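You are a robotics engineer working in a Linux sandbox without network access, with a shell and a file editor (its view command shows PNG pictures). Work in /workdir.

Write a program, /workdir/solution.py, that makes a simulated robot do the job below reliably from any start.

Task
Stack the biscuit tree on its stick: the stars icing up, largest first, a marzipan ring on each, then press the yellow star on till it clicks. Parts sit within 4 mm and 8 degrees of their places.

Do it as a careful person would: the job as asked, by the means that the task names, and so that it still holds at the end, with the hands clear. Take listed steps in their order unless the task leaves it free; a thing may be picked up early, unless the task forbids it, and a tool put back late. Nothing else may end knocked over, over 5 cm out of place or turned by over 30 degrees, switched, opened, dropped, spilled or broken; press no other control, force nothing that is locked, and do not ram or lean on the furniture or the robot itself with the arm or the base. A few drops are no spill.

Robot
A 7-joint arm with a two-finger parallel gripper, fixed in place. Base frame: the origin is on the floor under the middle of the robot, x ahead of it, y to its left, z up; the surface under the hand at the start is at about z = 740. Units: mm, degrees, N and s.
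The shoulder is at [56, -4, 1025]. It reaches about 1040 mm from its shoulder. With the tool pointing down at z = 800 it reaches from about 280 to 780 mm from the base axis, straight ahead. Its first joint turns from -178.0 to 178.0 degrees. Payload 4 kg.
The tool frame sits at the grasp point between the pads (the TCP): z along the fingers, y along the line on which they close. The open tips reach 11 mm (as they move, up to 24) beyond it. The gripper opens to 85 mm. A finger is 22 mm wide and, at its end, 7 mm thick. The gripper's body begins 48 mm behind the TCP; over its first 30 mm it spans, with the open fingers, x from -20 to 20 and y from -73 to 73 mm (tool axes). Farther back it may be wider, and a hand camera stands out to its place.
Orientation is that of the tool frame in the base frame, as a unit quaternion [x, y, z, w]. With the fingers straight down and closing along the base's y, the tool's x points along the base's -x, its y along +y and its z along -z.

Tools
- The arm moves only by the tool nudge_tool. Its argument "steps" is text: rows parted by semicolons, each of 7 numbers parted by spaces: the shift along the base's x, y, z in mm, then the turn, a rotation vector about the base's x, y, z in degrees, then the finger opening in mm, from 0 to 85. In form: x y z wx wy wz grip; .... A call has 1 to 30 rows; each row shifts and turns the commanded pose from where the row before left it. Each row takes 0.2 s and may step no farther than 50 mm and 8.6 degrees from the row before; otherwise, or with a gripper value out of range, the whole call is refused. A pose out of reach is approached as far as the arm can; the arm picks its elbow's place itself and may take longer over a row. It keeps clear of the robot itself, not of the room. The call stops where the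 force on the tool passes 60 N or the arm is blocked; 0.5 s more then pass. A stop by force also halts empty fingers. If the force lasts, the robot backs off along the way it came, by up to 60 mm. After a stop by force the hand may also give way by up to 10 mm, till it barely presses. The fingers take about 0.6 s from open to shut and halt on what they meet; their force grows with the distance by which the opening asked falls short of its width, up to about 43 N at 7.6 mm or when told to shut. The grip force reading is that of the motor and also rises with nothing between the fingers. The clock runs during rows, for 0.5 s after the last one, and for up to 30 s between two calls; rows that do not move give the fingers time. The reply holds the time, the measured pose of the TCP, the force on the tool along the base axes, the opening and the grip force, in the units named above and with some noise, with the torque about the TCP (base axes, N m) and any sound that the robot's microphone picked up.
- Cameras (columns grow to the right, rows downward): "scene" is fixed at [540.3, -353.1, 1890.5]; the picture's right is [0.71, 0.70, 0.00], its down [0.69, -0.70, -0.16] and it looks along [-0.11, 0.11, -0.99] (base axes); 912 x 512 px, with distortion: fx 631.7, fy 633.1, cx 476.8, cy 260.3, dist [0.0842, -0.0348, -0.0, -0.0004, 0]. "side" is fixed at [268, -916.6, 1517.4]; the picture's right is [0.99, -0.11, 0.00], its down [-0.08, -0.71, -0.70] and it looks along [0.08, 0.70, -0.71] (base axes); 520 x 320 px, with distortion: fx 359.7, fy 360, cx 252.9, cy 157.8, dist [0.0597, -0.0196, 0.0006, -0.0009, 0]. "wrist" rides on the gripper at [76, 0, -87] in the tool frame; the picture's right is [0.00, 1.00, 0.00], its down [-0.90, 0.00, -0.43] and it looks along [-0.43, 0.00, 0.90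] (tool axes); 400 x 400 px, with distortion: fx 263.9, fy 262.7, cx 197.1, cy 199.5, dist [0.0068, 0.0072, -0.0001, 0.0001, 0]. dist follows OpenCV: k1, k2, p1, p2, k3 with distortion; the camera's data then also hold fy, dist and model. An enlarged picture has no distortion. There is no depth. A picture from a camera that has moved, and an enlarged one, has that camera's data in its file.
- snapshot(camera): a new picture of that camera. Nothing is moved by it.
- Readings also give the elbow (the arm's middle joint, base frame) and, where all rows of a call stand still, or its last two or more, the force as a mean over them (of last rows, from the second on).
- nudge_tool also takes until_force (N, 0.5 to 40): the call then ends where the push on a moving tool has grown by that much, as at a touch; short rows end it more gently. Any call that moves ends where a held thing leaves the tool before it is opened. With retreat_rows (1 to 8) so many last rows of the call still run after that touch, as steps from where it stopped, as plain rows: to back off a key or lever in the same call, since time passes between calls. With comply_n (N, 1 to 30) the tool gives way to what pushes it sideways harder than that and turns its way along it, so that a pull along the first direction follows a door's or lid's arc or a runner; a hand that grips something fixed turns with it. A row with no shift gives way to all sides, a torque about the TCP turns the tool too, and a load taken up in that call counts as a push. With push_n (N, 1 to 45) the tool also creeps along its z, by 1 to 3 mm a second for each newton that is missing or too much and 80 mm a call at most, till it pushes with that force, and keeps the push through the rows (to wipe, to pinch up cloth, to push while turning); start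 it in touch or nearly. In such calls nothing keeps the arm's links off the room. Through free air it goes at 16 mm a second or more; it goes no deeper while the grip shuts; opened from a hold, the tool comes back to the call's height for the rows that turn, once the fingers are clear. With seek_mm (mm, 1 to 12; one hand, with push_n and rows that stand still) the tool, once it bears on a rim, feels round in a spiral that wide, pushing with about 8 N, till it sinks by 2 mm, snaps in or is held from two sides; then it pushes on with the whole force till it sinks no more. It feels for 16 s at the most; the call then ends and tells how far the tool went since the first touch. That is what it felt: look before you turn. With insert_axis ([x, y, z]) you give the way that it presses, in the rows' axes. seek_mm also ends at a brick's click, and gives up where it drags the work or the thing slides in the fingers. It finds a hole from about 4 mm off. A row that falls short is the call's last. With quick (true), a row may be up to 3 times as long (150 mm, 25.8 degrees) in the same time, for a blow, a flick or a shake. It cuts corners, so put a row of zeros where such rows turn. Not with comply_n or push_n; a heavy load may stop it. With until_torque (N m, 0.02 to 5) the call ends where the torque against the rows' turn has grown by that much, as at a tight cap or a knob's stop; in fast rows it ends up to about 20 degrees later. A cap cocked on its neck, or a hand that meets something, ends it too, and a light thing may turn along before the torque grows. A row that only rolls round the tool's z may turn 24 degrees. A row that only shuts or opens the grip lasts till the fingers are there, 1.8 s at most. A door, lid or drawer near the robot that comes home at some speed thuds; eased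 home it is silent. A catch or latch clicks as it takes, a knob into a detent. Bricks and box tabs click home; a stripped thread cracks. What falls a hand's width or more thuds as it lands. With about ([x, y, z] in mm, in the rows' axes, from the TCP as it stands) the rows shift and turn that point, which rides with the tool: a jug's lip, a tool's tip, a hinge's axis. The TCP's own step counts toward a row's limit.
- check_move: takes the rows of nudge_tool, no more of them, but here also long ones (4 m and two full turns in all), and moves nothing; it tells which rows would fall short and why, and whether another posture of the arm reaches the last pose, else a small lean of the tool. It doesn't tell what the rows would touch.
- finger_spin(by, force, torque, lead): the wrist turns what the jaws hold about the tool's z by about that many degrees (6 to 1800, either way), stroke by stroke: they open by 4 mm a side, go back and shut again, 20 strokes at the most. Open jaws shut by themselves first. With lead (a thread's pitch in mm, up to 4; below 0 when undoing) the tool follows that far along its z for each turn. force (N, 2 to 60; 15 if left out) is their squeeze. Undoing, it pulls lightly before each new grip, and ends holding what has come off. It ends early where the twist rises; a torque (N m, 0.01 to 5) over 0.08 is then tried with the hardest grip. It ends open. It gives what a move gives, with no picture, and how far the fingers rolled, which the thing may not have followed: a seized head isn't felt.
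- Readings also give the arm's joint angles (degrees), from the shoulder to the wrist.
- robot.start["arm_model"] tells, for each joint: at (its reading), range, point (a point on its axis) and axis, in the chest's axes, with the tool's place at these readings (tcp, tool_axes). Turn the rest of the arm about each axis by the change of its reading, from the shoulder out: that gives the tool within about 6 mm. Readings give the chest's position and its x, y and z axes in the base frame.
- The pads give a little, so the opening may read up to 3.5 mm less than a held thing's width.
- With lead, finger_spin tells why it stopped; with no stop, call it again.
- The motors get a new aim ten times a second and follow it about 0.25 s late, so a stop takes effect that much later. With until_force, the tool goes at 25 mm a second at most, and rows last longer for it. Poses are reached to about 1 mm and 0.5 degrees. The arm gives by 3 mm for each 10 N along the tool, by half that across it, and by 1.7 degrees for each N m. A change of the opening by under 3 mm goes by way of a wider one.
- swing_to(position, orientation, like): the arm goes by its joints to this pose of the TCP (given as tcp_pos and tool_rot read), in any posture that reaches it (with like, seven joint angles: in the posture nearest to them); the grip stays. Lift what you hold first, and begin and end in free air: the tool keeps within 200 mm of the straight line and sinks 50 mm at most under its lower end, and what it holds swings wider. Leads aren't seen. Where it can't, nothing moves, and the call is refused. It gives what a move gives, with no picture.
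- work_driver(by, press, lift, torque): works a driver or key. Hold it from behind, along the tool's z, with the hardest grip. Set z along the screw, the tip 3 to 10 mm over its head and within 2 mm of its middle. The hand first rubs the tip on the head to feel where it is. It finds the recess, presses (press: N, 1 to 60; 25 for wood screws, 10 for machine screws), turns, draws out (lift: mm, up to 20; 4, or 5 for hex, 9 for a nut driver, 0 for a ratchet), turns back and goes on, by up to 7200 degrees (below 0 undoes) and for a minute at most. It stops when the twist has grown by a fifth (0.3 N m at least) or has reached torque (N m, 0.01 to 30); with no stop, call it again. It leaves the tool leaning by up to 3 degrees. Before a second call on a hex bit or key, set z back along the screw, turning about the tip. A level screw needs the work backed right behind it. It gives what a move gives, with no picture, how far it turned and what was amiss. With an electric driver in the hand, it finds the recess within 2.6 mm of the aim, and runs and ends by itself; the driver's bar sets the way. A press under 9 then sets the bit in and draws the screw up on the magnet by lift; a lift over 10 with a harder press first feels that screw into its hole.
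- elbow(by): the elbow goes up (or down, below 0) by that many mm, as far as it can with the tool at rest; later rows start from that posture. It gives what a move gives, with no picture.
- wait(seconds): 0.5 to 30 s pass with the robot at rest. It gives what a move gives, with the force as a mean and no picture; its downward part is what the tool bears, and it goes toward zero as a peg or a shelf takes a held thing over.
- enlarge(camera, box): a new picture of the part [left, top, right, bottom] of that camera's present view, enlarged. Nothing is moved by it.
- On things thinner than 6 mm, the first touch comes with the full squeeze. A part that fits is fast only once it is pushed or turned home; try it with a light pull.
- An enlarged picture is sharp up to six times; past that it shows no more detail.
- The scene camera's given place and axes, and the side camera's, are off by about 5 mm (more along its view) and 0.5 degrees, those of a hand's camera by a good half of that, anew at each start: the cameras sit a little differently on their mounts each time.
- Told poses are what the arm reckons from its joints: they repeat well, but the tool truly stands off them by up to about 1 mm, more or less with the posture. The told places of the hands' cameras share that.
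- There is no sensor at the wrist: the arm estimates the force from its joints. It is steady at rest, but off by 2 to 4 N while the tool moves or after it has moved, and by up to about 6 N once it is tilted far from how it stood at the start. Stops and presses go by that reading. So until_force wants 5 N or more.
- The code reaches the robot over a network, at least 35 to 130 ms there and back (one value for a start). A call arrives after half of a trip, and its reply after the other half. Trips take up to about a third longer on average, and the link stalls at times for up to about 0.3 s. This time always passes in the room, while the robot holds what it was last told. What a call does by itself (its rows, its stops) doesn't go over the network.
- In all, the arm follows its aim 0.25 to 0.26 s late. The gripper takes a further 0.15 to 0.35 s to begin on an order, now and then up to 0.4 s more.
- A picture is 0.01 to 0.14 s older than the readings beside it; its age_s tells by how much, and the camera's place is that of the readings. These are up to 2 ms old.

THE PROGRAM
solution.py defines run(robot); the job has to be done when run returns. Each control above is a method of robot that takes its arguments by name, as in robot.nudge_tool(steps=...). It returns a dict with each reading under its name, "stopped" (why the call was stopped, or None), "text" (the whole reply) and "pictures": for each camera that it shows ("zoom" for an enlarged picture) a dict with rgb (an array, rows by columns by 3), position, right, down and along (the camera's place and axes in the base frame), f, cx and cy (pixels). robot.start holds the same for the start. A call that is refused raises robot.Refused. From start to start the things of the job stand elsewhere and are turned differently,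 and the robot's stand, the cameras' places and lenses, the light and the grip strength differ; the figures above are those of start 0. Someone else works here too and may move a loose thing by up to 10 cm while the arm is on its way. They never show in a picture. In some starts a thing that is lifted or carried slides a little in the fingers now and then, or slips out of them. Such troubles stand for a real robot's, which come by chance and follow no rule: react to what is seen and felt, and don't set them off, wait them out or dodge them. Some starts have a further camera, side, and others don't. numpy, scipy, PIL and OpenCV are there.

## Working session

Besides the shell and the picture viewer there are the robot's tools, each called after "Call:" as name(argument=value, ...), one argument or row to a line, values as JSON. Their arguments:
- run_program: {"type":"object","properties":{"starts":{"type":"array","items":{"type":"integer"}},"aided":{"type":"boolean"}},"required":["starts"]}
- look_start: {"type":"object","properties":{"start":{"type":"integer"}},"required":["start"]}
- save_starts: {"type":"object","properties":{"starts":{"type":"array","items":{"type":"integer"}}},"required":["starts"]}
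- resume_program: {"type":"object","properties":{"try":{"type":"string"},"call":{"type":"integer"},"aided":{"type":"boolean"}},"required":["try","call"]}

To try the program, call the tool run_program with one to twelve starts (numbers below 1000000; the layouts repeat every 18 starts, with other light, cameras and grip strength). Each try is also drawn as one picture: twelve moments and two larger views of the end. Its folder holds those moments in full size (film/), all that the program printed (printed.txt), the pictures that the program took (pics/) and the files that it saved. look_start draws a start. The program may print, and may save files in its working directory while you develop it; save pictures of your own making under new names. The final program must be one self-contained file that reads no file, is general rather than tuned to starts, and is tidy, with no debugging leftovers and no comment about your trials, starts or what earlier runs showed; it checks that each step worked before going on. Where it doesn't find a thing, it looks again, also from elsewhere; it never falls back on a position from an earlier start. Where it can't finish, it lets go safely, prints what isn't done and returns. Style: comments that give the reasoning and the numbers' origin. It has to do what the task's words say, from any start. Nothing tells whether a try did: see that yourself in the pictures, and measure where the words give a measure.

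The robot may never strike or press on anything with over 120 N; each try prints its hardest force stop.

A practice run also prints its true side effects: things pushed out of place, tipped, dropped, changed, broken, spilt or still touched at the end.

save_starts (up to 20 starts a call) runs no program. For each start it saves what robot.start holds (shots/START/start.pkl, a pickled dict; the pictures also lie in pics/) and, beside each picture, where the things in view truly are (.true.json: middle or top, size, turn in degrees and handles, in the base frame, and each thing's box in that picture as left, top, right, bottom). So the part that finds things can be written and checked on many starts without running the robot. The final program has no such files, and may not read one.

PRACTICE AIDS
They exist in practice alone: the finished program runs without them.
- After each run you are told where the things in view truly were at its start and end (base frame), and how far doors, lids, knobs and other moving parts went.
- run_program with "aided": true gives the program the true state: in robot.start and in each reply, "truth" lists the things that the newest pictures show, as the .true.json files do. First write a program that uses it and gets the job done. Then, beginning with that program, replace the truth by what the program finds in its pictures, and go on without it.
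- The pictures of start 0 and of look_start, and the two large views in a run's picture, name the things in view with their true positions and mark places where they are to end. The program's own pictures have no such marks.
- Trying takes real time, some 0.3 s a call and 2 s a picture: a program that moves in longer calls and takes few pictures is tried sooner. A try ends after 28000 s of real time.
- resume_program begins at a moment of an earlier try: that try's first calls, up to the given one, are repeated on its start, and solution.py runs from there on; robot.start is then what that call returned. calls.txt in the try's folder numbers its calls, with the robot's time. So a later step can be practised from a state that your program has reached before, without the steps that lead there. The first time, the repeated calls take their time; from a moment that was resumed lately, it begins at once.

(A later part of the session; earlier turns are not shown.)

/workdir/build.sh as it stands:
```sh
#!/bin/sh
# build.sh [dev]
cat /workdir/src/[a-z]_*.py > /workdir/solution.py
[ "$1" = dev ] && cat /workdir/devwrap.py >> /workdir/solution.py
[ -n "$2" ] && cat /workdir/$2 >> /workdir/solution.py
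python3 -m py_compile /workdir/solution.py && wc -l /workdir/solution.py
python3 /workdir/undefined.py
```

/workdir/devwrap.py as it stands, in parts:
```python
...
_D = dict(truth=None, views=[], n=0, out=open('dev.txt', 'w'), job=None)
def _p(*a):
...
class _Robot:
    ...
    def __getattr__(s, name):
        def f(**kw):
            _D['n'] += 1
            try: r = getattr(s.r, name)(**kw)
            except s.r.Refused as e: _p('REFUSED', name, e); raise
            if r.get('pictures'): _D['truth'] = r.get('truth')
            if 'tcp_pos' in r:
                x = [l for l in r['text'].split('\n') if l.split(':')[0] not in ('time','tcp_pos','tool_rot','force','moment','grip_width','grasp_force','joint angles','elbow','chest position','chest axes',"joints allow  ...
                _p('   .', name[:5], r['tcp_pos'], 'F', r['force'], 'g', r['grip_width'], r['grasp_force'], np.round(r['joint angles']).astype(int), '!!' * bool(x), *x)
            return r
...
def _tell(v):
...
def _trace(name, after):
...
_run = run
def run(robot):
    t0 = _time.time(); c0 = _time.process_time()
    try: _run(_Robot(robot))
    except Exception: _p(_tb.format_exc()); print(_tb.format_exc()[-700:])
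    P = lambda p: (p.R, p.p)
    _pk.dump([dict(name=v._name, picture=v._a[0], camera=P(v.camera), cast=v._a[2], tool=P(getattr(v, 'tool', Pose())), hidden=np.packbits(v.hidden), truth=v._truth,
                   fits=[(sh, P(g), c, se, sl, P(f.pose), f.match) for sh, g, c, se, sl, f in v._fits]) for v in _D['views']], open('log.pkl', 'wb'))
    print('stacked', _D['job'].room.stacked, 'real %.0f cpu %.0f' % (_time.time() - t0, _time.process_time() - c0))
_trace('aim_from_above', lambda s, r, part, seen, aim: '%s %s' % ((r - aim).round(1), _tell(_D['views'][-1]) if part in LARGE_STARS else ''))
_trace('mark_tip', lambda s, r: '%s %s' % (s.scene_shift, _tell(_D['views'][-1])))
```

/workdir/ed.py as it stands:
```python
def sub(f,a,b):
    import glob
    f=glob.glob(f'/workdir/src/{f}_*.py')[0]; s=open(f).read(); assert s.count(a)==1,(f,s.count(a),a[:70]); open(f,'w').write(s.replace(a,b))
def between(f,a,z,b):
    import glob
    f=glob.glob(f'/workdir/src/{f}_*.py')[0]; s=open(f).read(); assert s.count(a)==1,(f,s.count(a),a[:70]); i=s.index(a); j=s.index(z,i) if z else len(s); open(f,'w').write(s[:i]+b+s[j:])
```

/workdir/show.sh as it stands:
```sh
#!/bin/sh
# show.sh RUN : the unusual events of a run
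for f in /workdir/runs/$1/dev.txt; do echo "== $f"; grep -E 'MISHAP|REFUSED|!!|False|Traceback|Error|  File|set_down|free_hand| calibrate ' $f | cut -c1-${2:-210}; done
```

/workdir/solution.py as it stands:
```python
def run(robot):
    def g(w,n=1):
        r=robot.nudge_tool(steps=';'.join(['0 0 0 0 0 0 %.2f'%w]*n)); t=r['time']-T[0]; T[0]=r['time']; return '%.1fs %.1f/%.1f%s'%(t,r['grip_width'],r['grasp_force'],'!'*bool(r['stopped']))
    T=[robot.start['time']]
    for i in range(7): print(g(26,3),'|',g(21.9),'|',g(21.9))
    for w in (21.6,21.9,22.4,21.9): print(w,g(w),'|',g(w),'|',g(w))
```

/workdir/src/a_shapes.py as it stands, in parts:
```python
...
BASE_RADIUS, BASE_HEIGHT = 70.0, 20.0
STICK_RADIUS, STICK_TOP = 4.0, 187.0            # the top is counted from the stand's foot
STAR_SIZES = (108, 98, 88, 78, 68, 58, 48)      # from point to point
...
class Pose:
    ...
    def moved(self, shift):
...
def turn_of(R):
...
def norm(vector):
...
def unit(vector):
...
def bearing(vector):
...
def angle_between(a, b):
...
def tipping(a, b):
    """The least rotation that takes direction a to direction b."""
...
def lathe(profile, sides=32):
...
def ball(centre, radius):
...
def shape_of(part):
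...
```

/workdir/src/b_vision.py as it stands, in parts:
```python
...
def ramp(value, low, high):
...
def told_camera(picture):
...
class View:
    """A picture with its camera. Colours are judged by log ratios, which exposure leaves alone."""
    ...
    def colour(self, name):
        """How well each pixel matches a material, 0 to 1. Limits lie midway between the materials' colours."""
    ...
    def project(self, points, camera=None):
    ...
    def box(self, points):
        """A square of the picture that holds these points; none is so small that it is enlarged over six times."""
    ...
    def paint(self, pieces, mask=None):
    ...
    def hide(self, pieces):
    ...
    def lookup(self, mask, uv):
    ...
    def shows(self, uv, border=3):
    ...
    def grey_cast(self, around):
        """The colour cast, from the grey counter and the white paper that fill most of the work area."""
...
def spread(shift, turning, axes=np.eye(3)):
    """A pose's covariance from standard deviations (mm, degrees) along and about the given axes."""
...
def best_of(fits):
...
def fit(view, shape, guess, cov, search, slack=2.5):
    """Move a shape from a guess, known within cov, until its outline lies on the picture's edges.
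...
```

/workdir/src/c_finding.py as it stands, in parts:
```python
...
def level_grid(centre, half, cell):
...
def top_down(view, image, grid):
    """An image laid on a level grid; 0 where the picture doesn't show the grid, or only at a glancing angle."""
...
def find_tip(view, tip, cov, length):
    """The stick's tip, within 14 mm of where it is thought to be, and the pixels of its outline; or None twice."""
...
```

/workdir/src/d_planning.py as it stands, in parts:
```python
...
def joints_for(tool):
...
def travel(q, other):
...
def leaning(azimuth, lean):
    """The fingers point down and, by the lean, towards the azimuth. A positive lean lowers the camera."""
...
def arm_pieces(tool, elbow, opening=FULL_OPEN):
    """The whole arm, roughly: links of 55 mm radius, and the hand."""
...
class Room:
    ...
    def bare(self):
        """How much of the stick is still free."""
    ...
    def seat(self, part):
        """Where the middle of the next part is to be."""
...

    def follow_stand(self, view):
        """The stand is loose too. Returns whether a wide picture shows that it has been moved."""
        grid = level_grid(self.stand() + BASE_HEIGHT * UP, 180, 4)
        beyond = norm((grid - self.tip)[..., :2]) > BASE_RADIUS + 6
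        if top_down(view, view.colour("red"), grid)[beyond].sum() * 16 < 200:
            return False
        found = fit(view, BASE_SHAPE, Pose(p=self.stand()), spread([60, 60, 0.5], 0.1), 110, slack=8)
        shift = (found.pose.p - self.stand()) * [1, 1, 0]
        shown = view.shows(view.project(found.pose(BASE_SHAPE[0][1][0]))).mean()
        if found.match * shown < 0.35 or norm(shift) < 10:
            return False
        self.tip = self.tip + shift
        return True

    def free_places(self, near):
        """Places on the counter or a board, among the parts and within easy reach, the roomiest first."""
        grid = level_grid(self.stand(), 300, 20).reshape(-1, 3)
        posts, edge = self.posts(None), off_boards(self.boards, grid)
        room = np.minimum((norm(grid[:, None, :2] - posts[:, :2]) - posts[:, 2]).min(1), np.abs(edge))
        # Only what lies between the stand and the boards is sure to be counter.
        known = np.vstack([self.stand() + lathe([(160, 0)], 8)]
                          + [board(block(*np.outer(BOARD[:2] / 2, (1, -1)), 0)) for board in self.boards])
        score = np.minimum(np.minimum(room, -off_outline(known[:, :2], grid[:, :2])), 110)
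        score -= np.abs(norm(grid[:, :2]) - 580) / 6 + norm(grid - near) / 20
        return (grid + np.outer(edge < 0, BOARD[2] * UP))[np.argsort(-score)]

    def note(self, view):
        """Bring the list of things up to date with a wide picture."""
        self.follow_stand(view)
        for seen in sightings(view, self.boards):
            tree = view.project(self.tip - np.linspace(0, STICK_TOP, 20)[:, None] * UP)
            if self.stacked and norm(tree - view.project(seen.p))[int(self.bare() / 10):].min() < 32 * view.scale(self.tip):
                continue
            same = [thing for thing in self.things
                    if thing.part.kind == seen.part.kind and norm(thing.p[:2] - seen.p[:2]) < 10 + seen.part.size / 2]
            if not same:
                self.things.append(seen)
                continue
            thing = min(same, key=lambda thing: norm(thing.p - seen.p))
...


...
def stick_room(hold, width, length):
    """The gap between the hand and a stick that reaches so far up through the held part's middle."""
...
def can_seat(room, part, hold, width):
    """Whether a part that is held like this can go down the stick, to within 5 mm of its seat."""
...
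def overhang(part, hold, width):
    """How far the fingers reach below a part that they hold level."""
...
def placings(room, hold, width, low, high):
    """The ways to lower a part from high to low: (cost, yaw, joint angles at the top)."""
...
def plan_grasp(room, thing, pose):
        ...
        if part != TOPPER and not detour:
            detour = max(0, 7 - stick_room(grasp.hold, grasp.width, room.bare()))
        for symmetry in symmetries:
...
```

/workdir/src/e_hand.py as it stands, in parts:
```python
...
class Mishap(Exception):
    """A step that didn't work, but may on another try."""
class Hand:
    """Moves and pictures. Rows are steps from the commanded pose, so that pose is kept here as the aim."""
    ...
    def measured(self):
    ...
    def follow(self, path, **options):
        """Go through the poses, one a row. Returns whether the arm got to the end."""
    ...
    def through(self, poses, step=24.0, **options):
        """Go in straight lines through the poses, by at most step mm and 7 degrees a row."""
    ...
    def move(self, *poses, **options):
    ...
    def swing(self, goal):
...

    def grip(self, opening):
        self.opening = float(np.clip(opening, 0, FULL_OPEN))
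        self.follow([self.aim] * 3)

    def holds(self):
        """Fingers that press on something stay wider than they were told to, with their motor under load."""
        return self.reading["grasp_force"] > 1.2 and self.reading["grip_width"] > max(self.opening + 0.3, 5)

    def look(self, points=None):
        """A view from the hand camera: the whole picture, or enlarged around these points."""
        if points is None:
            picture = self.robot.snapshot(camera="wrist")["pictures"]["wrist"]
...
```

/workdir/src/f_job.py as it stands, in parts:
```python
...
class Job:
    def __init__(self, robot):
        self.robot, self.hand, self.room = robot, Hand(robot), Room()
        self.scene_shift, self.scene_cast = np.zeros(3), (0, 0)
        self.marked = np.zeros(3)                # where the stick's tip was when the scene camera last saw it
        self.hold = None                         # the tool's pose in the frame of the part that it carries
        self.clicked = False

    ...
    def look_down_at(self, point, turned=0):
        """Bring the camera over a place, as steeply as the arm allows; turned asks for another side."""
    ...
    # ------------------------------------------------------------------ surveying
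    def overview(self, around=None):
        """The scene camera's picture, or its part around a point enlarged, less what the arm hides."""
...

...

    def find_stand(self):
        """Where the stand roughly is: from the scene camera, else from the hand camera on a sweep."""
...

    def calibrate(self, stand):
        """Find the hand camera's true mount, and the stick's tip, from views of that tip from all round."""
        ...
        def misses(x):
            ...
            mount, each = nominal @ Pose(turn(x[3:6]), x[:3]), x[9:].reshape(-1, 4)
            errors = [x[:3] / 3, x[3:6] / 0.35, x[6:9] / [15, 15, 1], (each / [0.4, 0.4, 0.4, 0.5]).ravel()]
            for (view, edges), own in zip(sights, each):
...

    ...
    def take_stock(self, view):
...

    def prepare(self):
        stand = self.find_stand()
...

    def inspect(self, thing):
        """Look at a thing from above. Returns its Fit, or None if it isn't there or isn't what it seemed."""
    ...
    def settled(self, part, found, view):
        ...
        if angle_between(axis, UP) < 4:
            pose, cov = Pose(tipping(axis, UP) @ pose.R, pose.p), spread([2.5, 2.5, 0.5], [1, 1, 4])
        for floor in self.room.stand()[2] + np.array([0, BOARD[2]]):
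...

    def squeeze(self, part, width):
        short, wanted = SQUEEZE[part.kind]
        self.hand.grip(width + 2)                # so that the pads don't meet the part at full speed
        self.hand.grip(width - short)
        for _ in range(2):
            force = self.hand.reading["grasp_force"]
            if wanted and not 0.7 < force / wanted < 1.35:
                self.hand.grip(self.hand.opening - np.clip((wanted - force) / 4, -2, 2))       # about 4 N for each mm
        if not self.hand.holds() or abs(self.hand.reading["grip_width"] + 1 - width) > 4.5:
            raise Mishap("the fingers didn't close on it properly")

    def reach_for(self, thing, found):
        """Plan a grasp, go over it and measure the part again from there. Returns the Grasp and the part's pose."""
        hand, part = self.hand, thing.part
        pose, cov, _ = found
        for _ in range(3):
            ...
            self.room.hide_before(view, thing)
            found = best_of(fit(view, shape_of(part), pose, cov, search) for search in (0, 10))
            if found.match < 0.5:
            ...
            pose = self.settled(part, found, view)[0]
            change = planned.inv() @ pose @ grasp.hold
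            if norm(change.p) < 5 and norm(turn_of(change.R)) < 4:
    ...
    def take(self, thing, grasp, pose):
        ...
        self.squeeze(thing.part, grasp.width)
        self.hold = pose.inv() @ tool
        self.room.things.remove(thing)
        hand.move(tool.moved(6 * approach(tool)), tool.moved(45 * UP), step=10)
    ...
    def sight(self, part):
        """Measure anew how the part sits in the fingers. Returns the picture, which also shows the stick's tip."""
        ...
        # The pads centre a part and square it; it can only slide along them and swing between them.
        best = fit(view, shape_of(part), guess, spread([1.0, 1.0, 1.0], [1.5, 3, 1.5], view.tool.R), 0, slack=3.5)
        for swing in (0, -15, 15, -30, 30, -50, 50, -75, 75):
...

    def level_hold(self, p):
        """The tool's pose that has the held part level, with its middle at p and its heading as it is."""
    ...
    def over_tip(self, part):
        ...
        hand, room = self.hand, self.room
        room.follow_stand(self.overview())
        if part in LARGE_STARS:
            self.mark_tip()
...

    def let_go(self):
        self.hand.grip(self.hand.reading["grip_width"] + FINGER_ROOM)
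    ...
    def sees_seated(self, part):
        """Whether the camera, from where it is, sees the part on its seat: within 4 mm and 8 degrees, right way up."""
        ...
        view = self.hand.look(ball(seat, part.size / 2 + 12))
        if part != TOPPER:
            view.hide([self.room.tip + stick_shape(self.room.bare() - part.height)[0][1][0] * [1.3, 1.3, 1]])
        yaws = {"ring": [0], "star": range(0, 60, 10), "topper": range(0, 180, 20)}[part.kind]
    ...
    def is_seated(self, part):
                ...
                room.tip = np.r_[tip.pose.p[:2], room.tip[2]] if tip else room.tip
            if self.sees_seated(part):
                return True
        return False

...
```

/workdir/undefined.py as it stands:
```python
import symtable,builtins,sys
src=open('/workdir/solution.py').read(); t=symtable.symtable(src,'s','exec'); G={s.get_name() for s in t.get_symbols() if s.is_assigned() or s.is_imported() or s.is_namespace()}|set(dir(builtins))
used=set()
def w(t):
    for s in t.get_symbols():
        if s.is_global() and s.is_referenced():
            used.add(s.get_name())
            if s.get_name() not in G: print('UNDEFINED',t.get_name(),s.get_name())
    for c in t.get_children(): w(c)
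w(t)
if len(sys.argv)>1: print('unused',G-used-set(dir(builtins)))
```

```bash
cd /workdir && cp -r src src_014 && cat > /tmp/e1.py <<'E'
import sys; sys.path.insert(0,'/workdir')
from ed import *
sub('a','4.0, 187.0 ','4.0, 188.0 ')
open('/workdir/src/b_vision.py','a').write('''

def refit(view, part, guess, cov, search, slack=2.5):
    """A fit for a part whose distance is well known. Should it look 0.4 mm larger, that hardly moves it nearer."""
    ray = np.r_[guess.p - view.camera.p, 0, 0, 0] * 0.4 / (part.size / 2)
    unsure = np.outer(ray, ray)
    found = fit(view, shape_of(part), guess, cov + unsure, search, slack)
    drift = np.r_[found.pose.p - guess.p, turn_of(found.pose.R @ guess.R.T)]
    return found._replace(pose=found.pose.moved(-(unsure @ np.linalg.solve(cov + unsure, drift))[:3]))
''')
between('d','    def follow_stand(self, view):','    def free_places','''    def follow_stand(self, view, least):
        """The stand is loose too. Follow it where a picture shows that it has moved by so much at least."""
        grid = level_grid(self.stand() + BASE_HEIGHT * UP, 180, 4)
        beyond = norm((grid - self.tip)[..., :2]) > BASE_RADIUS + 6
        far = top_down(view, view.colour("red"), grid)[beyond].sum() * 16 > 200
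        found = fit(view, BASE_SHAPE, Pose(p=self.stand()), spread([60, 60, 0.1], 0.1), 110 * far, slack=8)
        shift = (found.pose.p - self.stand()) * [1, 1, 0]
        seen = found.match * view.shows(view.project(found.pose(BASE_SHAPE[0][1][0]))).mean()
        if seen > 0.35 and norm(shift) > least / seen:
            self.tip = self.tip + shift

''')
sub('d','        self.follow_stand(view)\n','        self.follow_stand(view, 8)\n')
sub('d','detour = max(0, 7 - stick_room(grasp.hold, grasp.width, room.bare()))','detour = np.interp(stick_room(grasp.hold, grasp.width, room.bare()), [3, 7, 12], [6, 2, 0])')
between('e','    def grip(self, opening):','    def holds','''    def grip(self, opening):
        """The fingers start late, and make a small change by way of a wider opening. So wait till they rest."""
        self.opening = float(np.clip(opening, 0, FULL_OPEN))
        self.follow([self.aim] * 2)
        for _ in range(5):
            before = self.reading
            self.follow([self.aim])
            if abs(self.reading["grip_width"] - before["grip_width"]) < 0.5:
                break

''')
sub('f','''        self.scene_shift, self.scene_cast = np.zeros(3), (0, 0)
        self.marked = np.zeros(3)                # where the stick's tip was when the scene camera last saw it
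''','''        picture = robot.start["pictures"]["scene"]
        self.scene, self.scene_cast = View(picture, told_camera(picture)), (0, 0)
        self.aligned = False                     # whether the scene camera sees the stick's tip where it is known to be
        self.shortfall = {kind: short for kind, (short, _) in SQUEEZE.items()}
''')
between('f','    def overview(self, around=None):','    def find_stand(self):','''    def overview(self, points=None):
        """The scene camera's picture, or its part around these points enlarged, less what the arm hides."""
        if points is None:
            picture = self.robot.snapshot(camera="scene")["pictures"]["scene"]
        else:
            picture = self.robot.enlarge(camera="scene", box=self.scene.box(points))["pictures"]["zoom"]
        view = View(picture, self.scene.camera, self.scene_cast)
        view.hide(arm_pieces(self.hand.measured(), self.hand.reading["elbow"], self.hand.reading["grip_width"]))
        return view

    def hides(self, tool, points, opening=FULL_OPEN):
        """The share of these points that the arm would hide from the scene camera."""
        q = joints_for(tool)
        elbow = SHOULDER + UPPER_ARM * (rz(q[0]) @ ry(q[1]))[:, 2]
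        return self.scene.lookup(self.scene.paint(arm_pieces(tool, elbow, opening)), self.scene.project(points)).mean()

    def park(self, around):
        """Put the arm where it hides least of the counter around a place, and of the place itself."""
        grid, options = level_grid(around, 480, 20).reshape(-1, 3), []
        grid = grid[(norm(grid - around) < 480) & (grid[:, :2] @ unit(around[:2]) > 250)]
        for side in range(-75, 76, 25):
            heading = bearing(around) + side
            goal = Pose(leaning(heading + 180, 0), rz(heading) @ [400, 0, SWING_HEIGHT + 40])
            options.append((self.hides(goal, grid) + self.hides(goal, ball(around + 90 * UP, 100)) + abs(side) / 3000, goal))
        self.swing([goal for _, goal in sorted(options, key=lambda option: option[0])])

    def follow_stand(self):
        self.room.follow_stand(self.overview(ball(self.room.stand(), BASE_RADIUS + 120)), 0.6)

''')
sub('f','x[6:9] / [15, 15, 1]','x[6:9] / [15, 15, 0.6]')
between('f','    def prepare(self):','    def inspect','''    def stand_from_above(self, near):
        """The Fit of the stand's base in the scene camera's picture, with the arm out of the way."""
        self.park(near)
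        self.scene_cast = np.add(self.scene_cast, self.overview().grey_cast(near))
        view = self.overview(ball(near, BASE_RADIUS + 120))
        return fit(view, BASE_SHAPE, Pose(p=near), spread([60, 60, 8], 0.1), 110, slack=8)

    def align_scene(self, base):
        """Shift and tip the scene camera so that it sees the stand's base and tip just where the hand found them."""
        room = self.room
        self.scene.camera = self.scene.camera.moved(room.stand() - base.p)
        found, _ = find_tip(self.overview(ball(room.tip, 50)), room.tip, spread([4, 4, 0.1], 0.1), 60)
        if found and found.match > 0.6 and norm(found.pose.p - room.tip) < 6:
            middle = room.stand() + BASE_HEIGHT * UP
            R = tipping(found.pose.p - middle, UP)
            self.scene.camera, self.aligned = Pose(R, middle - R @ middle) @ self.scene.camera, True

    def prepare(self):
        stand = self.find_stand()
        before = self.stand_from_above(stand)
        self.look_down_at(stand)
        view = self.hand.look()
        self.hand.cast = np.add(self.hand.cast, view.grey_cast(stand))
        close = find_stand(view)
        self.calibrate(stand if close is None else close)
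        after = self.stand_from_above(stand)
        if norm((after.pose.p - before.pose.p)[:2]) > 2:
            raise Mishap("the stand was moved while it was measured")
        if after.match > 0.5:
            self.align_scene(after.pose)
        self.take_stock(self.overview())

''')
sub('f','spread([2.5, 2.5, 0.5], [1, 1, 4])','spread([1.2, 1.2, 0.7], [1, 1, 4])')
between('f','    def squeeze(self','    def reach_for','''    def squeeze(self, part, width):
        hand, wanted = self.hand, SQUEEZE[part.kind][1]
        hand.grip(width + 3.5)                   # so that the pads don't meet the part at full speed
        hand.grip(width - self.shortfall[part.kind])
        for _ in range(2):
            force = hand.reading["grasp_force"]
            if wanted and not 0.65 < force / wanted < 1.4:
                # A millimetre adds about 4 N, and the gripper ignores much less than one.
                hand.grip(hand.opening - np.sign(wanted - force) * np.clip(abs(wanted - force) / 4, 0.6, 2))
        if not hand.holds() or abs(hand.reading["grip_width"] + 1 - width) > 4.5:
            raise Mishap("the fingers didn't close on it properly")
        if part == RING:
            self.shortfall["ring"] = width - hand.opening

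''')
between('f','            found = best_of(fit(view, shape_of(part), pose, cov, search) for search in (0, 10))','            change = planned','''            found = best_of(refit(view, part, pose, cov, search) for search in (0, 10))
            pose, shift = found.pose, found.pose.p - pose.p
            if found.match < 0.5 or shift @ np.linalg.solve(cov[:3, :3], shift) > 5 ** 2:
                raise Mishap("it is no longer where it was")
''')
sub('f','self.hold = pose.inv() @ tool\n','self.hold = pose.inv() @ hand.measured()\n')
sub('f','best = fit(view, shape_of(part), guess, spread([1.0, 1.0, 1.0], [1.5, 3, 1.5], view.tool.R), 0, slack=3.5)','best = refit(view, part, guess, spread(1.0, [1.5, 3, 1.5], view.tool.R), 0, slack=3.5)')
between('f','    def level_hold(self, p):','    def let_go','''    def held(self):
        """Where the middle of the part in the fingers is."""
        return (self.hand.measured() @ self.hold.inv()).p

    def level_hold(self, p):
        """The tool's pose that has the held part level, with its middle at p and its heading as it is."""
        R = self.hand.aim.R @ self.hold.R.T
        return Pose(tipping(R[:, 2], UP) @ R, p) @ self.hold

    def check_hold(self, part):
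        if not can_seat(self.room, part, self.hold, self.hand.reading["grip_width"]):
            raise Mishap("it is held so that it can't go down the stick")

    def carry(self, part, high):
        """Bring the part level to high, turned so that the arm can lower it and the scene camera sees it."""
        now, width = joints_for(self.hand.aim), self.hand.reading["grip_width"]
        rim, options = high + lathe([(part.size / 2 + 3, 0)]), []
        for cost, yaw, joints in placings(self.room, self.hold, width, self.room.seat(part), high):
            tool = Pose(rz(yaw), high) @ self.hold
            options.append((cost + travel(now, joints) + 6 * ramp(self.hides(tool, rim, width), 0.4, 0.9), tool))
        if not options:
            raise Mishap("the arm can't put it there the way it is held")
        self.go(min(options, key=lambda option: option[0])[1], part)

    def over_tip(self, part):
        """Hold the part over the stick, high enough to see both. Returns where its middle is as it meets the tip."""
        hand, room = self.hand, self.room
        self.follow_stand()
        for _ in range(5):
            self.check_hold(part)
            hover = room.tip + UP * (part.height / 2 + 0.35 * part.size + 6)
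            self.carry(part, hover)
            # Measured in one picture, the part and the tip share the errors of the camera and the arm.
            found, _ = find_tip(self.sight(part), room.tip, spread(0.8, 0.1), min(40, room.bare()))
            if found and norm(found.pose.p - room.tip) < 2:
                tip = found.pose.p
            else:
                self.follow_stand()
                tip = room.tip
            if norm(turn_of(self.level_hold(hover).R @ hand.aim.R.T)) < 8 and norm((tip - hover)[:2]) < 4:
                return tip + UP * part.height / 2
        raise Mishap("it doesn't keep still over the stick")

    def aim_from_above(self, part, aim):
        """What the hand camera judges worst, the held part's distance, the scene camera sees to 0.3 mm."""
        if not self.aligned:
            return aim
        seen = self.hand.measured() @ self.hold.inv()
        view = self.overview(ball(seen.p, 62))
        found = refit(view, part, seen, spread([2, 2, 0.2], 0.5), 0, slack=3)
        shown = view.shows(view.project(seen(lathe([(0.4 * part.size, 0)])))).mean()
        better = np.r_[(self.room.tip + seen.p - found.pose.p)[:2], aim[2]]
        return better if found.match > 0.65 and shown > 0.35 and norm(better - aim) < 3.5 else aim

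    def sinks(self, part, goal):
        """Lower the part to a place. Returns whether it went freely; if not, it gives in the fingers.

        It does so long before the arm feels anything, so this is checked with the camera."""
        before = self.hold
        free = self.hand.through([self.level_hold(goal)], step=5, until_force=7)
        self.sight(part)
        change = before @ self.hold.inv()
        return free and change.p[2] < 0.8 and angle_between(change.R[:, 2], UP) < 7

    def enter(self, part):
        """Put the part's hole over the stick's tip. The hole has 0.8 mm of play, about what the arm lags."""
        hand = self.hand
        for farther in (0, 0, -1, 1, -2, 2):     # after two misses the aim goes nearer and farther by turns
            start = self.over_tip(part)
            hand.move(self.level_hold(start + 11 * UP), self.level_hold(start + 6 * UP), step=9)
            self.sight(part)
            self.check_hold(part)
            start = self.aim_from_above(part, start) + farther * unit((start - hand.aim(CAMERA_P)) * [1, 1, 0])
            for height in (3.5, 1, -1, None):
                lag = np.clip((hand.aim @ self.hold.inv()).p - self.held(), -1.5, 1.5)
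                if height:
                    hand.move(self.level_hold(start + lag + height * UP))
            if self.sinks(part, start + lag - 5.5 * UP):                 # 2.5 mm past the tip's cone
                return
            hand.move(hand.aim.moved(20 * UP), step=6)
        raise Mishap("it doesn't go on the stick")

    def ease_down(self, part, end):
        """A star that is held by its edge tilts where it rubs, and would jam and crack. So go by checked stages."""
        axis, stride, setbacks = self.held()[:2], 6, 0
        lag = (self.hand.aim @ self.hold.inv()).p[:2] - axis
        while self.held()[2] - stride > end + 4:
            self.check_hold(part)
            free = self.sinks(part, [*(axis + lag), self.held()[2] - stride])
            stride, setbacks = min(2 * stride, 20) if free else 3, setbacks + (not free)
            if setbacks > 6:
                raise Mishap("it doesn't go down the stick")
            off = self.held()[:2] - axis
            axis = axis + unit(off) * max(0, norm(off) - 0.7)            # a threaded star shows where the stick is
        self.hand.through([self.level_hold([*(axis + lag), end])], step=5, until_force=7)

    def thread(self, part):
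        hand = self.hand
        self.enter(part)
        end = self.room.seat(part)[2] + 1 + overhang(part, self.hold, hand.reading["grip_width"])
        if part in LARGE_STARS:
            self.ease_down(part, end)
        else:                                    # held by its middle, a part is levelled by the stick
            hand.through([hand.aim.moved(UP * (end - self.held()[2]))], step=5, until_force=7)
        self.let_go()

    def press_on(self):
        hand = self.hand
        self.enter(TOPPER)
        home = hand.aim.moved(UP * (self.room.seat(TOPPER)[2] - self.held()[2]))
        # The arm gives, so each millimetre that it is sent too deep adds 1.5 to 3 N.
        for depth in (0, 4, 8, 12):
            hand.through([home.moved(-depth * UP)], step=3)
            self.clicked = "snap" in hand.reading["text"] or "click" in hand.reading["text"]
            if self.clicked:
                hand.through([home.moved(-5 * UP)], step=3)
                hand.through([Pose(home.R, [*home.p[:2], hand.measured().p[2]])], step=3)
                return self.let_go()
        raise Mishap("it didn't click")

''')
sub('f','''            room.follow_stand(self.overview())
            goals = {''','''            self.follow_stand()
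            goals = {''')
between('f','''            if part != TOPPER:
                tip, _ = find_tip(hand.look(ball(room.tip, 32))''','''            if self.sees_seated(part):
                return True
        return False''','')
s=open('/workdir/devwrap.py').read()
s=s[:s.index("_trace('aim_from_above'")]
s=s.replace("""_p('   .', name[:5], r['tcp_pos'],""","""_p('   .', name[:5], r['tcp_pos'],""")
s=s.replace("    try: _run(_Robot(robot))\n","    global print\n    _print = print; print = lambda *a, **k: _print(*a, **k) if k else _p('PRINT', *a)\n    try: _run(_Robot(robot))\n").replace("    except Exception: _p(_tb.format_exc()); print(","    except Exception: _p(_tb.format_exc()); _print(").replace("    print('stacked'","    _print('stacked'")
s+='''def _B(s): a = unit((s.held() - s.hand.aim(CAMERA_P)) * [1, 1, 0]); return np.array([a, np.cross(UP, a), UP])
_f2 = lambda x: '[' + ' '.join('%.2f' % v for v in x) + ']'
_trace('aim_from_above', lambda s, r, part, aim: '%s%d corr%s wristtip%s %s' % (part.kind, part.size, _f2(_B(s) @ (r - aim)), _f2(_B(s) @ (aim - s.room.tip - UP * part.height / 2)), _tell(_D['views'][-1])))
_trace('align_scene', lambda s, r, b: '%s %s %s' % (s.aligned, s.room.stand() - b.p, _tell(_D['views'][-1])))
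_trace('stand_from_above', _last)
_trace('follow_stand', lambda s, r: '%s %s' % (s.room.tip, _tell(_D['views'][-1])))
_sk = Job.sinks
def _sinks(s, part, goal):
    b = s.hold; r = _sk(s, part, goal); c = b @ s.hold.inv(); R = (s.hand.measured() @ b.inv()).R
    _p('sinks', r, part.kind + '%d' % part.size, 'z %.1f' % (goal[2] - s.room.tip[2] - part.height / 2), 'slid', _f2(_B(s) @ R @ c.p), 'tilt %.1f' % angle_between(c.R[:, 2], UP)); return r
Job.sinks = _sinks
_fo = Hand.follow
def _follow(s, path, **k):
    r = _fo(s, path, **k)
    if r and _D['job'].hold is not None: _p('      lag', _f2(s.aim.p - s.measured().p), _tb.extract_stack()[-4].name, _tb.extract_stack()[-3].name)
    return r
Hand.follow = _follow
'''
open('/workdir/devwrap.py','w').write(s)
E
python3 /tmp/e1.py && ./build.sh dev && python3 undefined.py 1
```

```text
1717 /workdir/solution.py
unused {'TOPPER_SOCKET'}
```

Call:
run_program(
  starts=[1,5,6,8],
  aided=true,
)

```text
start 1: the program ran to its end; ended at 809 s after 589 calls; force stops 0; side effects: none; picture: runs/016_start1/film.png
truly, at the start (base frame, mm): tree stand middle [593.0, -301.0, 834.0], turned 47.0 degrees; star biscuit middle [776.0, -356.0, 745.0], turned 24.0 degrees; marzipan ring middle [722.0, 33.0, 746.0], turned 5.0 degrees; star biscuit middle [307.0, -520.0, 745.0], turned -49.0 degrees; marzipan ring middle [714.0, -231.0, 764.0], turned -81.0 degrees; star biscuit middle [573.0, -486.0, 760.0], turned -111.0 degrees; marzipan ring middle [478.0, -259.0, 746.0], turned 175.0 degrees; star biscuit middle [841.0, -113.0, 763.0], turned 140.0 degrees; marzipan ring middle [520.0, -218.0, 746.0], turned -92.0 degrees; star biscuit middle [364.0, -320.0, 763.0], turned 134.0 degrees; marzipan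 ring middle [259.0, -441.0, 746.0], turned 72.0 degrees; star biscuit middle [824.0, 28.0, 745.0], turned 2.0 degrees; marzipan ring middle [418.0, -171.0, 746.0], turned -101.0 degrees; star biscuit middle [863.0, -222.0, 745.0], turned 155.0 degrees; marzipan ring middle [392.0, -581.0, 746.0], turned -68.0 degrees; sugar star middle [433.0, -226.0, 763.0], turned 45.0 degrees
truly, at the end (base frame, mm): tree stand middle [593.0, -301.0, 834.0], turned 47.0 degrees; star biscuit middle [594.0, -300.0, 765.0], turned -1.0 degrees; marzipan ring middle [593.0, -301.0, 907.0], turned -8.0 degrees; star biscuit middle [594.0, -301.0, 787.0], turned -47.0 degrees; marzipan ring middle [594.0, -301.0, 776.0], turned 43.0 degrees; star biscuit middle [593.0, -301.0, 809.0], turned -149.0 degrees; marzipan ring middle [592.0, -301.0, 819.0], turned 151.0 degrees; star biscuit middle [593.0, -301.0, 830.0], turned 134.0 degrees; marzipan ring middle [593.0, -302.0, 798.0], turned 46.0 degrees; star biscuit middle [593.0, -301.0, 852.0], turned 150.0 degrees; marzipan ring middle [593.0, -301.0, 885.0], turned -89.0 degrees; star biscuit middle [593.0, -300.0, 874.0], turned 90.0 degrees; marzipan ring middle [593.0, -301.0, 841.0], turned 61.0 degrees; star biscuit middle [593.0, -301.0, 896.0], turned -90.0 degrees; marzipan ring middle [593.0, -300.0, 863.0], turned 123.0 degrees; sugar star middle [593.0, -301.0, 939.0], turned -105.0 degrees
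stacked 15 real 637 cpu 54

start 5: the program ran to its end; ended at 693 s after 484 calls; force stops 0; side effects: none; picture: runs/016_start5/film.png
truly, at the start (base frame, mm): tree stand middle [635.0, -173.0, 834.0], turned -135.0 degrees; star biscuit middle [921.0, -72.0, 759.0], turned 41.0 degrees; marzipan ring middle [554.0, 45.0, 746.0], turned 97.0 degrees; star biscuit middle [295.0, -383.0, 745.0], turned -42.0 degrees; marzipan ring middle [698.0, 160.0, 746.0], turned 178.0 degrees; star biscuit middle [606.0, -412.0, 763.0], turned -32.0 degrees; marzipan ring middle [755.0, 176.0, 764.0], turned 21.0 degrees; star biscuit middle [873.0, 138.0, 745.0], turned 153.0 degrees; marzipan ring middle [544.0, -97.0, 746.0], turned -63.0 degrees; star biscuit middle [513.0, -522.0, 755.0], turned -112.0 degrees; marzipan ring middle [706.0, -311.0, 746.0], turned 130.0 degrees; star biscuit middle [798.0, 77.0, 763.0], turned 69.0 degrees; marzipan ring middle [408.0, -293.0, 764.0], turned -33.0 degrees; star biscuit middle [592.0, 3.0, 754.0], turned -45.0 degrees; marzipan ring middle [451.0, -313.0, 764.0], turned 9.0 degrees; sugar star middle [292.0, -230.0, 763.0], turned -106.0 degrees
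truly, at the end (base frame, mm): tree stand middle [635.0, -173.0, 834.0], turned -135.0 degrees; star biscuit middle [634.0, -173.0, 765.0], turned 75.0 degrees; marzipan ring middle [554.0, 45.0, 746.0], turned 97.0 degrees; star biscuit middle [635.0, -173.0, 787.0], turned -31.0 degrees; marzipan ring middle [634.0, -173.0, 863.0], turned -54.0 degrees; star biscuit middle [634.0, -174.0, 809.0], turned 3.0 degrees; marzipan ring middle [635.0, -173.0, 841.0], turned 145.0 degrees; star biscuit middle [635.0, -174.0, 830.0], turned 150.0 degrees; marzipan ring middle [544.0, -97.0, 746.0], turned -63.0 degrees; star biscuit middle [635.0, -173.0, 852.0], turned 47.0 degrees; marzipan ring middle [636.0, -173.0, 776.0], turned -58.0 degrees; star biscuit middle [625.0, -47.0, 745.0], turned 93.0 degrees; marzipan ring middle [635.0, -173.0, 819.0], turned 177.0 degrees; star biscuit middle [592.0, 2.0, 754.0], turned -45.0 degrees; marzipan ring middle [635.0, -173.0, 798.0], turned 74.0 degrees; sugar star middle [292.0, -230.0, 763.0], turned -106.0 degrees
stacked 10 real 526 cpu 57

start 6: the program ran to its end; ended at 1259 s after 836 calls; force stops 0; side effects: tree ring3 broken; picture: runs/016_start6/film.png
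truly, at the start (base frame, mm): tree stand middle [612.0, -216.0, 834.0], turned -135.0 degrees; star biscuit middle [763.0, -115.0, 763.0], turned -135.0 degrees; marzipan ring middle [945.0, -34.0, 746.0], turned -91.0 degrees; star biscuit middle [323.0, -385.0, 763.0], turned -144.0 degrees; marzipan ring middle [723.0, -243.0, 746.0], turned -67.0 degrees; star biscuit middle [554.0, -493.0, 755.0], turned -69.0 degrees; marzipan ring middle [692.0, -45.0, 764.0], turned -34.0 degrees; star biscuit middle [726.0, 118.0, 763.0], turned 113.0 degrees; marzipan ring middle [534.0, -134.0, 746.0], turned 161.0 degrees; star biscuit middle [405.0, -554.0, 761.0], turned 58.0 degrees; marzipan ring middle [474.0, -149.0, 746.0], turned 36.0 degrees; star biscuit middle [568.0, -72.0, 745.0], turned 161.0 degrees; marzipan ring middle [368.0, -137.0, 746.0], turned 56.0 degrees; star biscuit middle [843.0, -197.0, 745.0], turned -86.0 degrees; marzipan ring middle [394.0, -290.0, 764.0], turned 117.0 degrees; sugar star middle [685.0, -151.0, 763.0], turned -39.0 degrees
truly, at the end (base frame, mm): tree stand middle [612.0, -216.0, 834.0], turned -135.0 degrees; star biscuit middle [611.0, -215.0, 765.0], turned -166.0 degrees; marzipan ring middle [612.0, -215.0, 885.0], turned -31.0 degrees; star biscuit middle [611.0, -215.0, 787.0], turned -151.0 degrees; marzipan ring middle [612.0, -215.0, 819.0], turned -48.0 degrees; star biscuit middle [611.0, -215.0, 809.0], turned -59.0 degrees; marzipan ring middle [611.0, -216.0, 798.0], turned 83.0 degrees; star biscuit middle [613.0, -216.0, 830.0], turned 74.0 degrees; marzipan ring middle [612.0, -216.0, 907.0], turned 7.0 degrees; star biscuit middle [611.0, -215.0, 852.0], turned 59.0 degrees; marzipan ring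 middle [612.0, -216.0, 776.0], turned -161.0 degrees; star biscuit middle [612.0, -216.0, 874.0], turned -15.0 degrees; marzipan ring middle [612.0, -216.0, 841.0], turned -107.0 degrees; star biscuit middle [612.0, -215.0, 896.0], turned -120.0 degrees; marzipan ring middle [612.0, -216.0, 863.0], turned -33.0 degrees; sugar star middle [685.0, -151.0, 763.0], turned -39.0 degrees
stacked 14 real 958 cpu 117

start 8: the program ran to its end; ended at 839 s after 621 calls; force stops 0; side effects: none; picture: runs/016_start8/film.png
truly, at the start (base frame, mm): tree stand middle [612.0, -145.0, 834.0], turned -135.0 degrees; star biscuit middle [763.0, -45.0, 763.0], turned -135.0 degrees; marzipan ring middle [494.0, -90.0, 746.0], turned 13.0 degrees; star biscuit middle [410.0, -274.0, 763.0], turned -97.0 degrees; marzipan ring middle [698.0, 252.0, 746.0], turned -40.0 degrees; star biscuit middle [616.0, -329.0, 756.0], turned -149.0 degrees; marzipan ring middle [465.0, -43.0, 746.0], turned -97.0 degrees; star biscuit middle [778.0, 204.0, 754.0], turned 99.0 degrees; marzipan ring middle [322.0, -129.0, 746.0], turned 130.0 degrees; star biscuit middle [234.0, -319.0, 745.0], turned 40.0 degrees; marzipan ring middle [504.0, -200.0, 764.0], turned -23.0 degrees; star biscuit middle [581.0, 0.0, 745.0], turned -146.0 degrees; marzipan ring middle [532.0, -427.0, 746.0], turned 87.0 degrees; star biscuit middle [526.0, 72.0, 745.0], turned -73.0 degrees; marzipan ring middle [416.0, -397.0, 764.0], turned -52.0 degrees; sugar star middle [708.0, -193.0, 763.0], turned 67.0 degrees
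truly, at the end (base frame, mm): tree stand middle [612.0, -145.0, 834.0], turned -135.0 degrees; star biscuit middle [612.0, -144.0, 765.0], turned -166.0 degrees; marzipan ring middle [611.0, -145.0, 798.0], turned -161.0 degrees; star biscuit middle [611.0, -145.0, 787.0], turned -89.0 degrees; marzipan ring middle [611.0, -145.0, 907.0], turned 102.0 degrees; star biscuit middle [611.0, -145.0, 809.0], turned -167.0 degrees; marzipan ring middle [612.0, -145.0, 819.0], turned -108.0 degrees; star biscuit middle [612.0, -144.0, 830.0], turned 29.0 degrees; marzipan ring middle [612.0, -145.0, 885.0], turned 90.0 degrees; star biscuit middle [612.0, -145.0, 852.0], turned -60.0 degrees; marzipan ring middle [611.0, -145.0, 776.0], turned 9.0 degrees; star biscuit middle [612.0, -145.0, 874.0], turned 60.0 degrees; marzipan ring middle [612.0, -146.0, 863.0], turned -80.0 degrees; star biscuit middle [612.0, -145.0, 896.0], turned -105.0 degrees; marzipan ring middle [611.0, -145.0, 841.0], turned 169.0 degrees; sugar star middle [612.0, -145.0, 939.0], turned 105.0 degrees
stacked 15 real 692 cpu 56
```

```bash
cd /workdir && ./show.sh '016_*' 170 | grep -v "add False" | awk '{k=$0; sub(/^ *[0-9]+ #[0-9]+/,"",k); k=substr(k,1,50); if(c[k]++<3) print}' | sed -E 's/\[[ 0-9-]{20,}\]//; s/  +/ /g'; cat runs/016_start6/printed.txt | tail -5
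```

```text
== /workdir/runs/016_start1/dev.txt
 37 #20 calibrate [ 1.3 0. -3.4] [0.33, -0.08, 0.01] tip [ 594.1 -300.7 927.6]
 436 #319 . nudge [420.8, -163.2, 766.6] F [-1.1, -0.4, -0.9] g 22.1 0.9 !! stopped in row 2: the held thing left the tool; the commande
 468 #342 sees_seated False 113_sees_seated_7 cream n1 m0.95 p[ 595.4 -297.4 838.8] d[ 1.4 3.3 -2.8] tilt3.3 ERR[ 2.4 2.6 -2.2] t0
 601 #439 sinks False star58 z -5.7 slid [0.13 -0.02 -1.22] tilt 12.0
 800 #582 . nudge [592.1, -306.3, 959.0] F [0.5, 1.1, 2.2] g 9.0 32.6 !! heard: snap
== /workdir/runs/016_start5/dev.txt
 36 #20 calibrate [ 1.1 -0.3 -0.7] [-0.22, 0.08, 0.25] tip [ 634. -172.9 927.8]
 561 #414 . nudge [682.3, -130.3, 966.6] F [-0.3, -0.8, -0.1] g 52.4 0.0 !! heard: thud stopped in row 19: the held thing left the tool;
 565 #414 MISHAP over_tip a move was cut short (stopped in row 19: the held thing left the tool; the commanded pose is now the measured one) | 134_follow_stand_10 red n1
 566 #415 lag [0.10 -1.30 1.20] free_hand let_go
 567 #416 lag [0.10 -1.30 1.20] free_hand let_go
 568 #417 free_hand True
 571 #420 sees_seated False 136_sees_seated_10 green n6 m0.11 p[ 633.1 -173.4 873.8] d[-0.8 -0.5 -1.1] tilt1.7 ERR[-2.9 -0.4 21.8] t0
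 580 #424 sees_seated False 138_sees_seated_10 green n6 m0.12 p[ 632.5 -173.3 873.5] d[-1.5 -0.4 -1.4] tilt1.6 ERR[-3.5 -0.3 21.5] t0
 610 #443 . nudge [626.2, -140.2, 975.3] F [2.2, -1.4, -1.4] g 52.4 0.0 !! stopped in row 28: the held thing left the tool; the commande
 616 #443 MISHAP over_tip a move was cut short (stopped in row 28: the held thing left the tool; the commanded pose is now the measured one) | 143_follow_stand_10 red n1
 617 #444 lag [-0.20 -0.40 0.30] free_hand let_go
 618 #445 lag [-0.20 -0.30 0.30] free_hand let_go
 619 #446 free_hand True
 623 #449 sees_seated False 145_sees_seated_10 green n6 m0.11 p[ 633.4 -174.8 876.6] d[-0.6 -1.9 1.7] tilt2.2 ERR[-1.6 -1.8 24.6] t0
 632 #453 sees_seated False 147_sees_seated_10 green n6 m0.13 p[ 634.4 -173.1 873.2] d[ 0.4 -0.2 -1.6] tilt2.2 ERR[-0.6 -0.1 21.2] t0
 688 #481 MISHAP add it is nowhere to be seen | 161_survey_10 red n1 m0.92 p[ 634.6 -174. 739.8] d[ 0.6 -1.1 -0. ] tilt0.0 ERR[-0.4 -1. -0.2] t0
 693 #484 free_hand False
== /workdir/runs/016_start6/dev.txt
 46 #25 calibrate [-0.2 -1.3 -0.4] [-0.2, -0.02, -0.29] tip [ 611.9 -215.7 927.6]
 120 #83 MISHAP reach_for it is no longer where it was | 36_reach_for_1 cream n2 m0.97 p[ 724.9 -250.6 746.6] d[ 2. -7.8 1. ] tilt1.2 ERR[-3.1 15.4 0.6] t2
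 124 #86 free_hand False
 354 #260 . nudge [535.1, -129.4, 766.4] F [-0.5, 0.7, 0.2] g 22.2 0.0 !! stopped in row 1: the held thing left the tool; the commanded pose is
 355 #260 MISHAP take the fingers didn't close on it properly | 88_reach_for_5 cream n2 m0.83 p[ 533.9 -133.7 745.9] d[0. 0.3 0.3] tilt0.4 ERR[-0.1 0.3 -0.1] t0
 358 #263 free_hand False
 659 #478 . nudge [938.0, -36.2, 766.4] F [1.1, -1.3, -0.4] g 21.1 1.3 !! stopped in row 1: the held thing left the tool; the com
 682 #499 sees_seated False 156_sees_seated_11 cream n1 m0.92 p[ 613.4 -212.1 882.5] d[ 1.6 3.6 -3.1] tilt5.1 ERR[ 1.4 3.9 -2.5] t0
 685 #502 sees_seated False 158_sees_seated_11 cream n1 m0.77 p[ 613.6 -213.6 882.2] d[ 1.8 2.2 -3.4] tilt6.1 ERR[ 1.6 2.4 -2.8] t0
 694 #506 sees_seated False 160_sees_seated_11 cream n1 m0.73 p[ 612. -218.5 882.6] d[ 0.2 -2.8 -3. ] tilt6.5 ERR[ 0. -2.5 -2.4] t0
 724 #523 . nudge [535.1, -128.0, 766.3] F [-0.5, 0.9, -0.2] g 19.9 2.0 !! stopped in row 2: the held thing left the tool; the commanded pose i
 750 #543 . nudge [612.2, -231.9, 914.7] F [0.4, -1.1, 0.4] g 30.4 0.1 !! heard: thud
 753 #546 sees_seated False 171_sees_seated_11 cream n1 m0.88 p[ 612. -211.3 882.7] d[ 0.2 4.5 -2.9] tilt4.8 ERR[ 0. 3.7 -2.3] t0
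 843 #616 sinks False ring24 z -5.7 slid [0.45 0.57 0.50] tilt 14.6
 878 #641 MISHAP reach_for it is no longer where it was | 203_reach_for_14 yellow n2 m0.20 p[ 685.1 -151.2 764.1] d[ 0.6 -0.8 1. ] tilt1.1 ERR[ 0.1 -0.2 1.1] t0
 890 #651 MISHAP reach_for it is no longer where it was | 206_reach_for_14 yellow n2 m0.05 p[ 685.5 -150.6 765.1] d[0.9 0.4 2. ] tilt0.6 ERR[0.5 0.4 2.1] t0
 914 #662 MISHAP reach_for it is no longer where it was | 209_reach_for_14 yellow n2 m0.16 p[ 684.8 -150.7 764.2] d[-0.1 -0.4 1.1] tilt0.6 ERR[-0.2 0.3 1.2] t0
== /workdir/runs/016_start8/dev.txt
 46 #24 calibrate [-0.4 -2.4 1.8] [-0.04, -0.26, -0.0] tip [ 611.1 -144. 927.8]
 787 #581 lag [-0.27 0.04 0.46] set_down move
 793 #583 lag [0.20 0.00 -0.41] f set_down
 795 #584 lag [0.30 0.00 -0.31] set_down let_go
 796 #585 lag [0.30 0.00 -0.41] set_down let_go
 797 #586 set_down None
 832 #614 . nudge [611.8, -149.9, 958.9] F [-1.1, 0.7, 0.9] g 8.8 19.9 !! heard: snap
stacked 14 real 958 cpu 117
```

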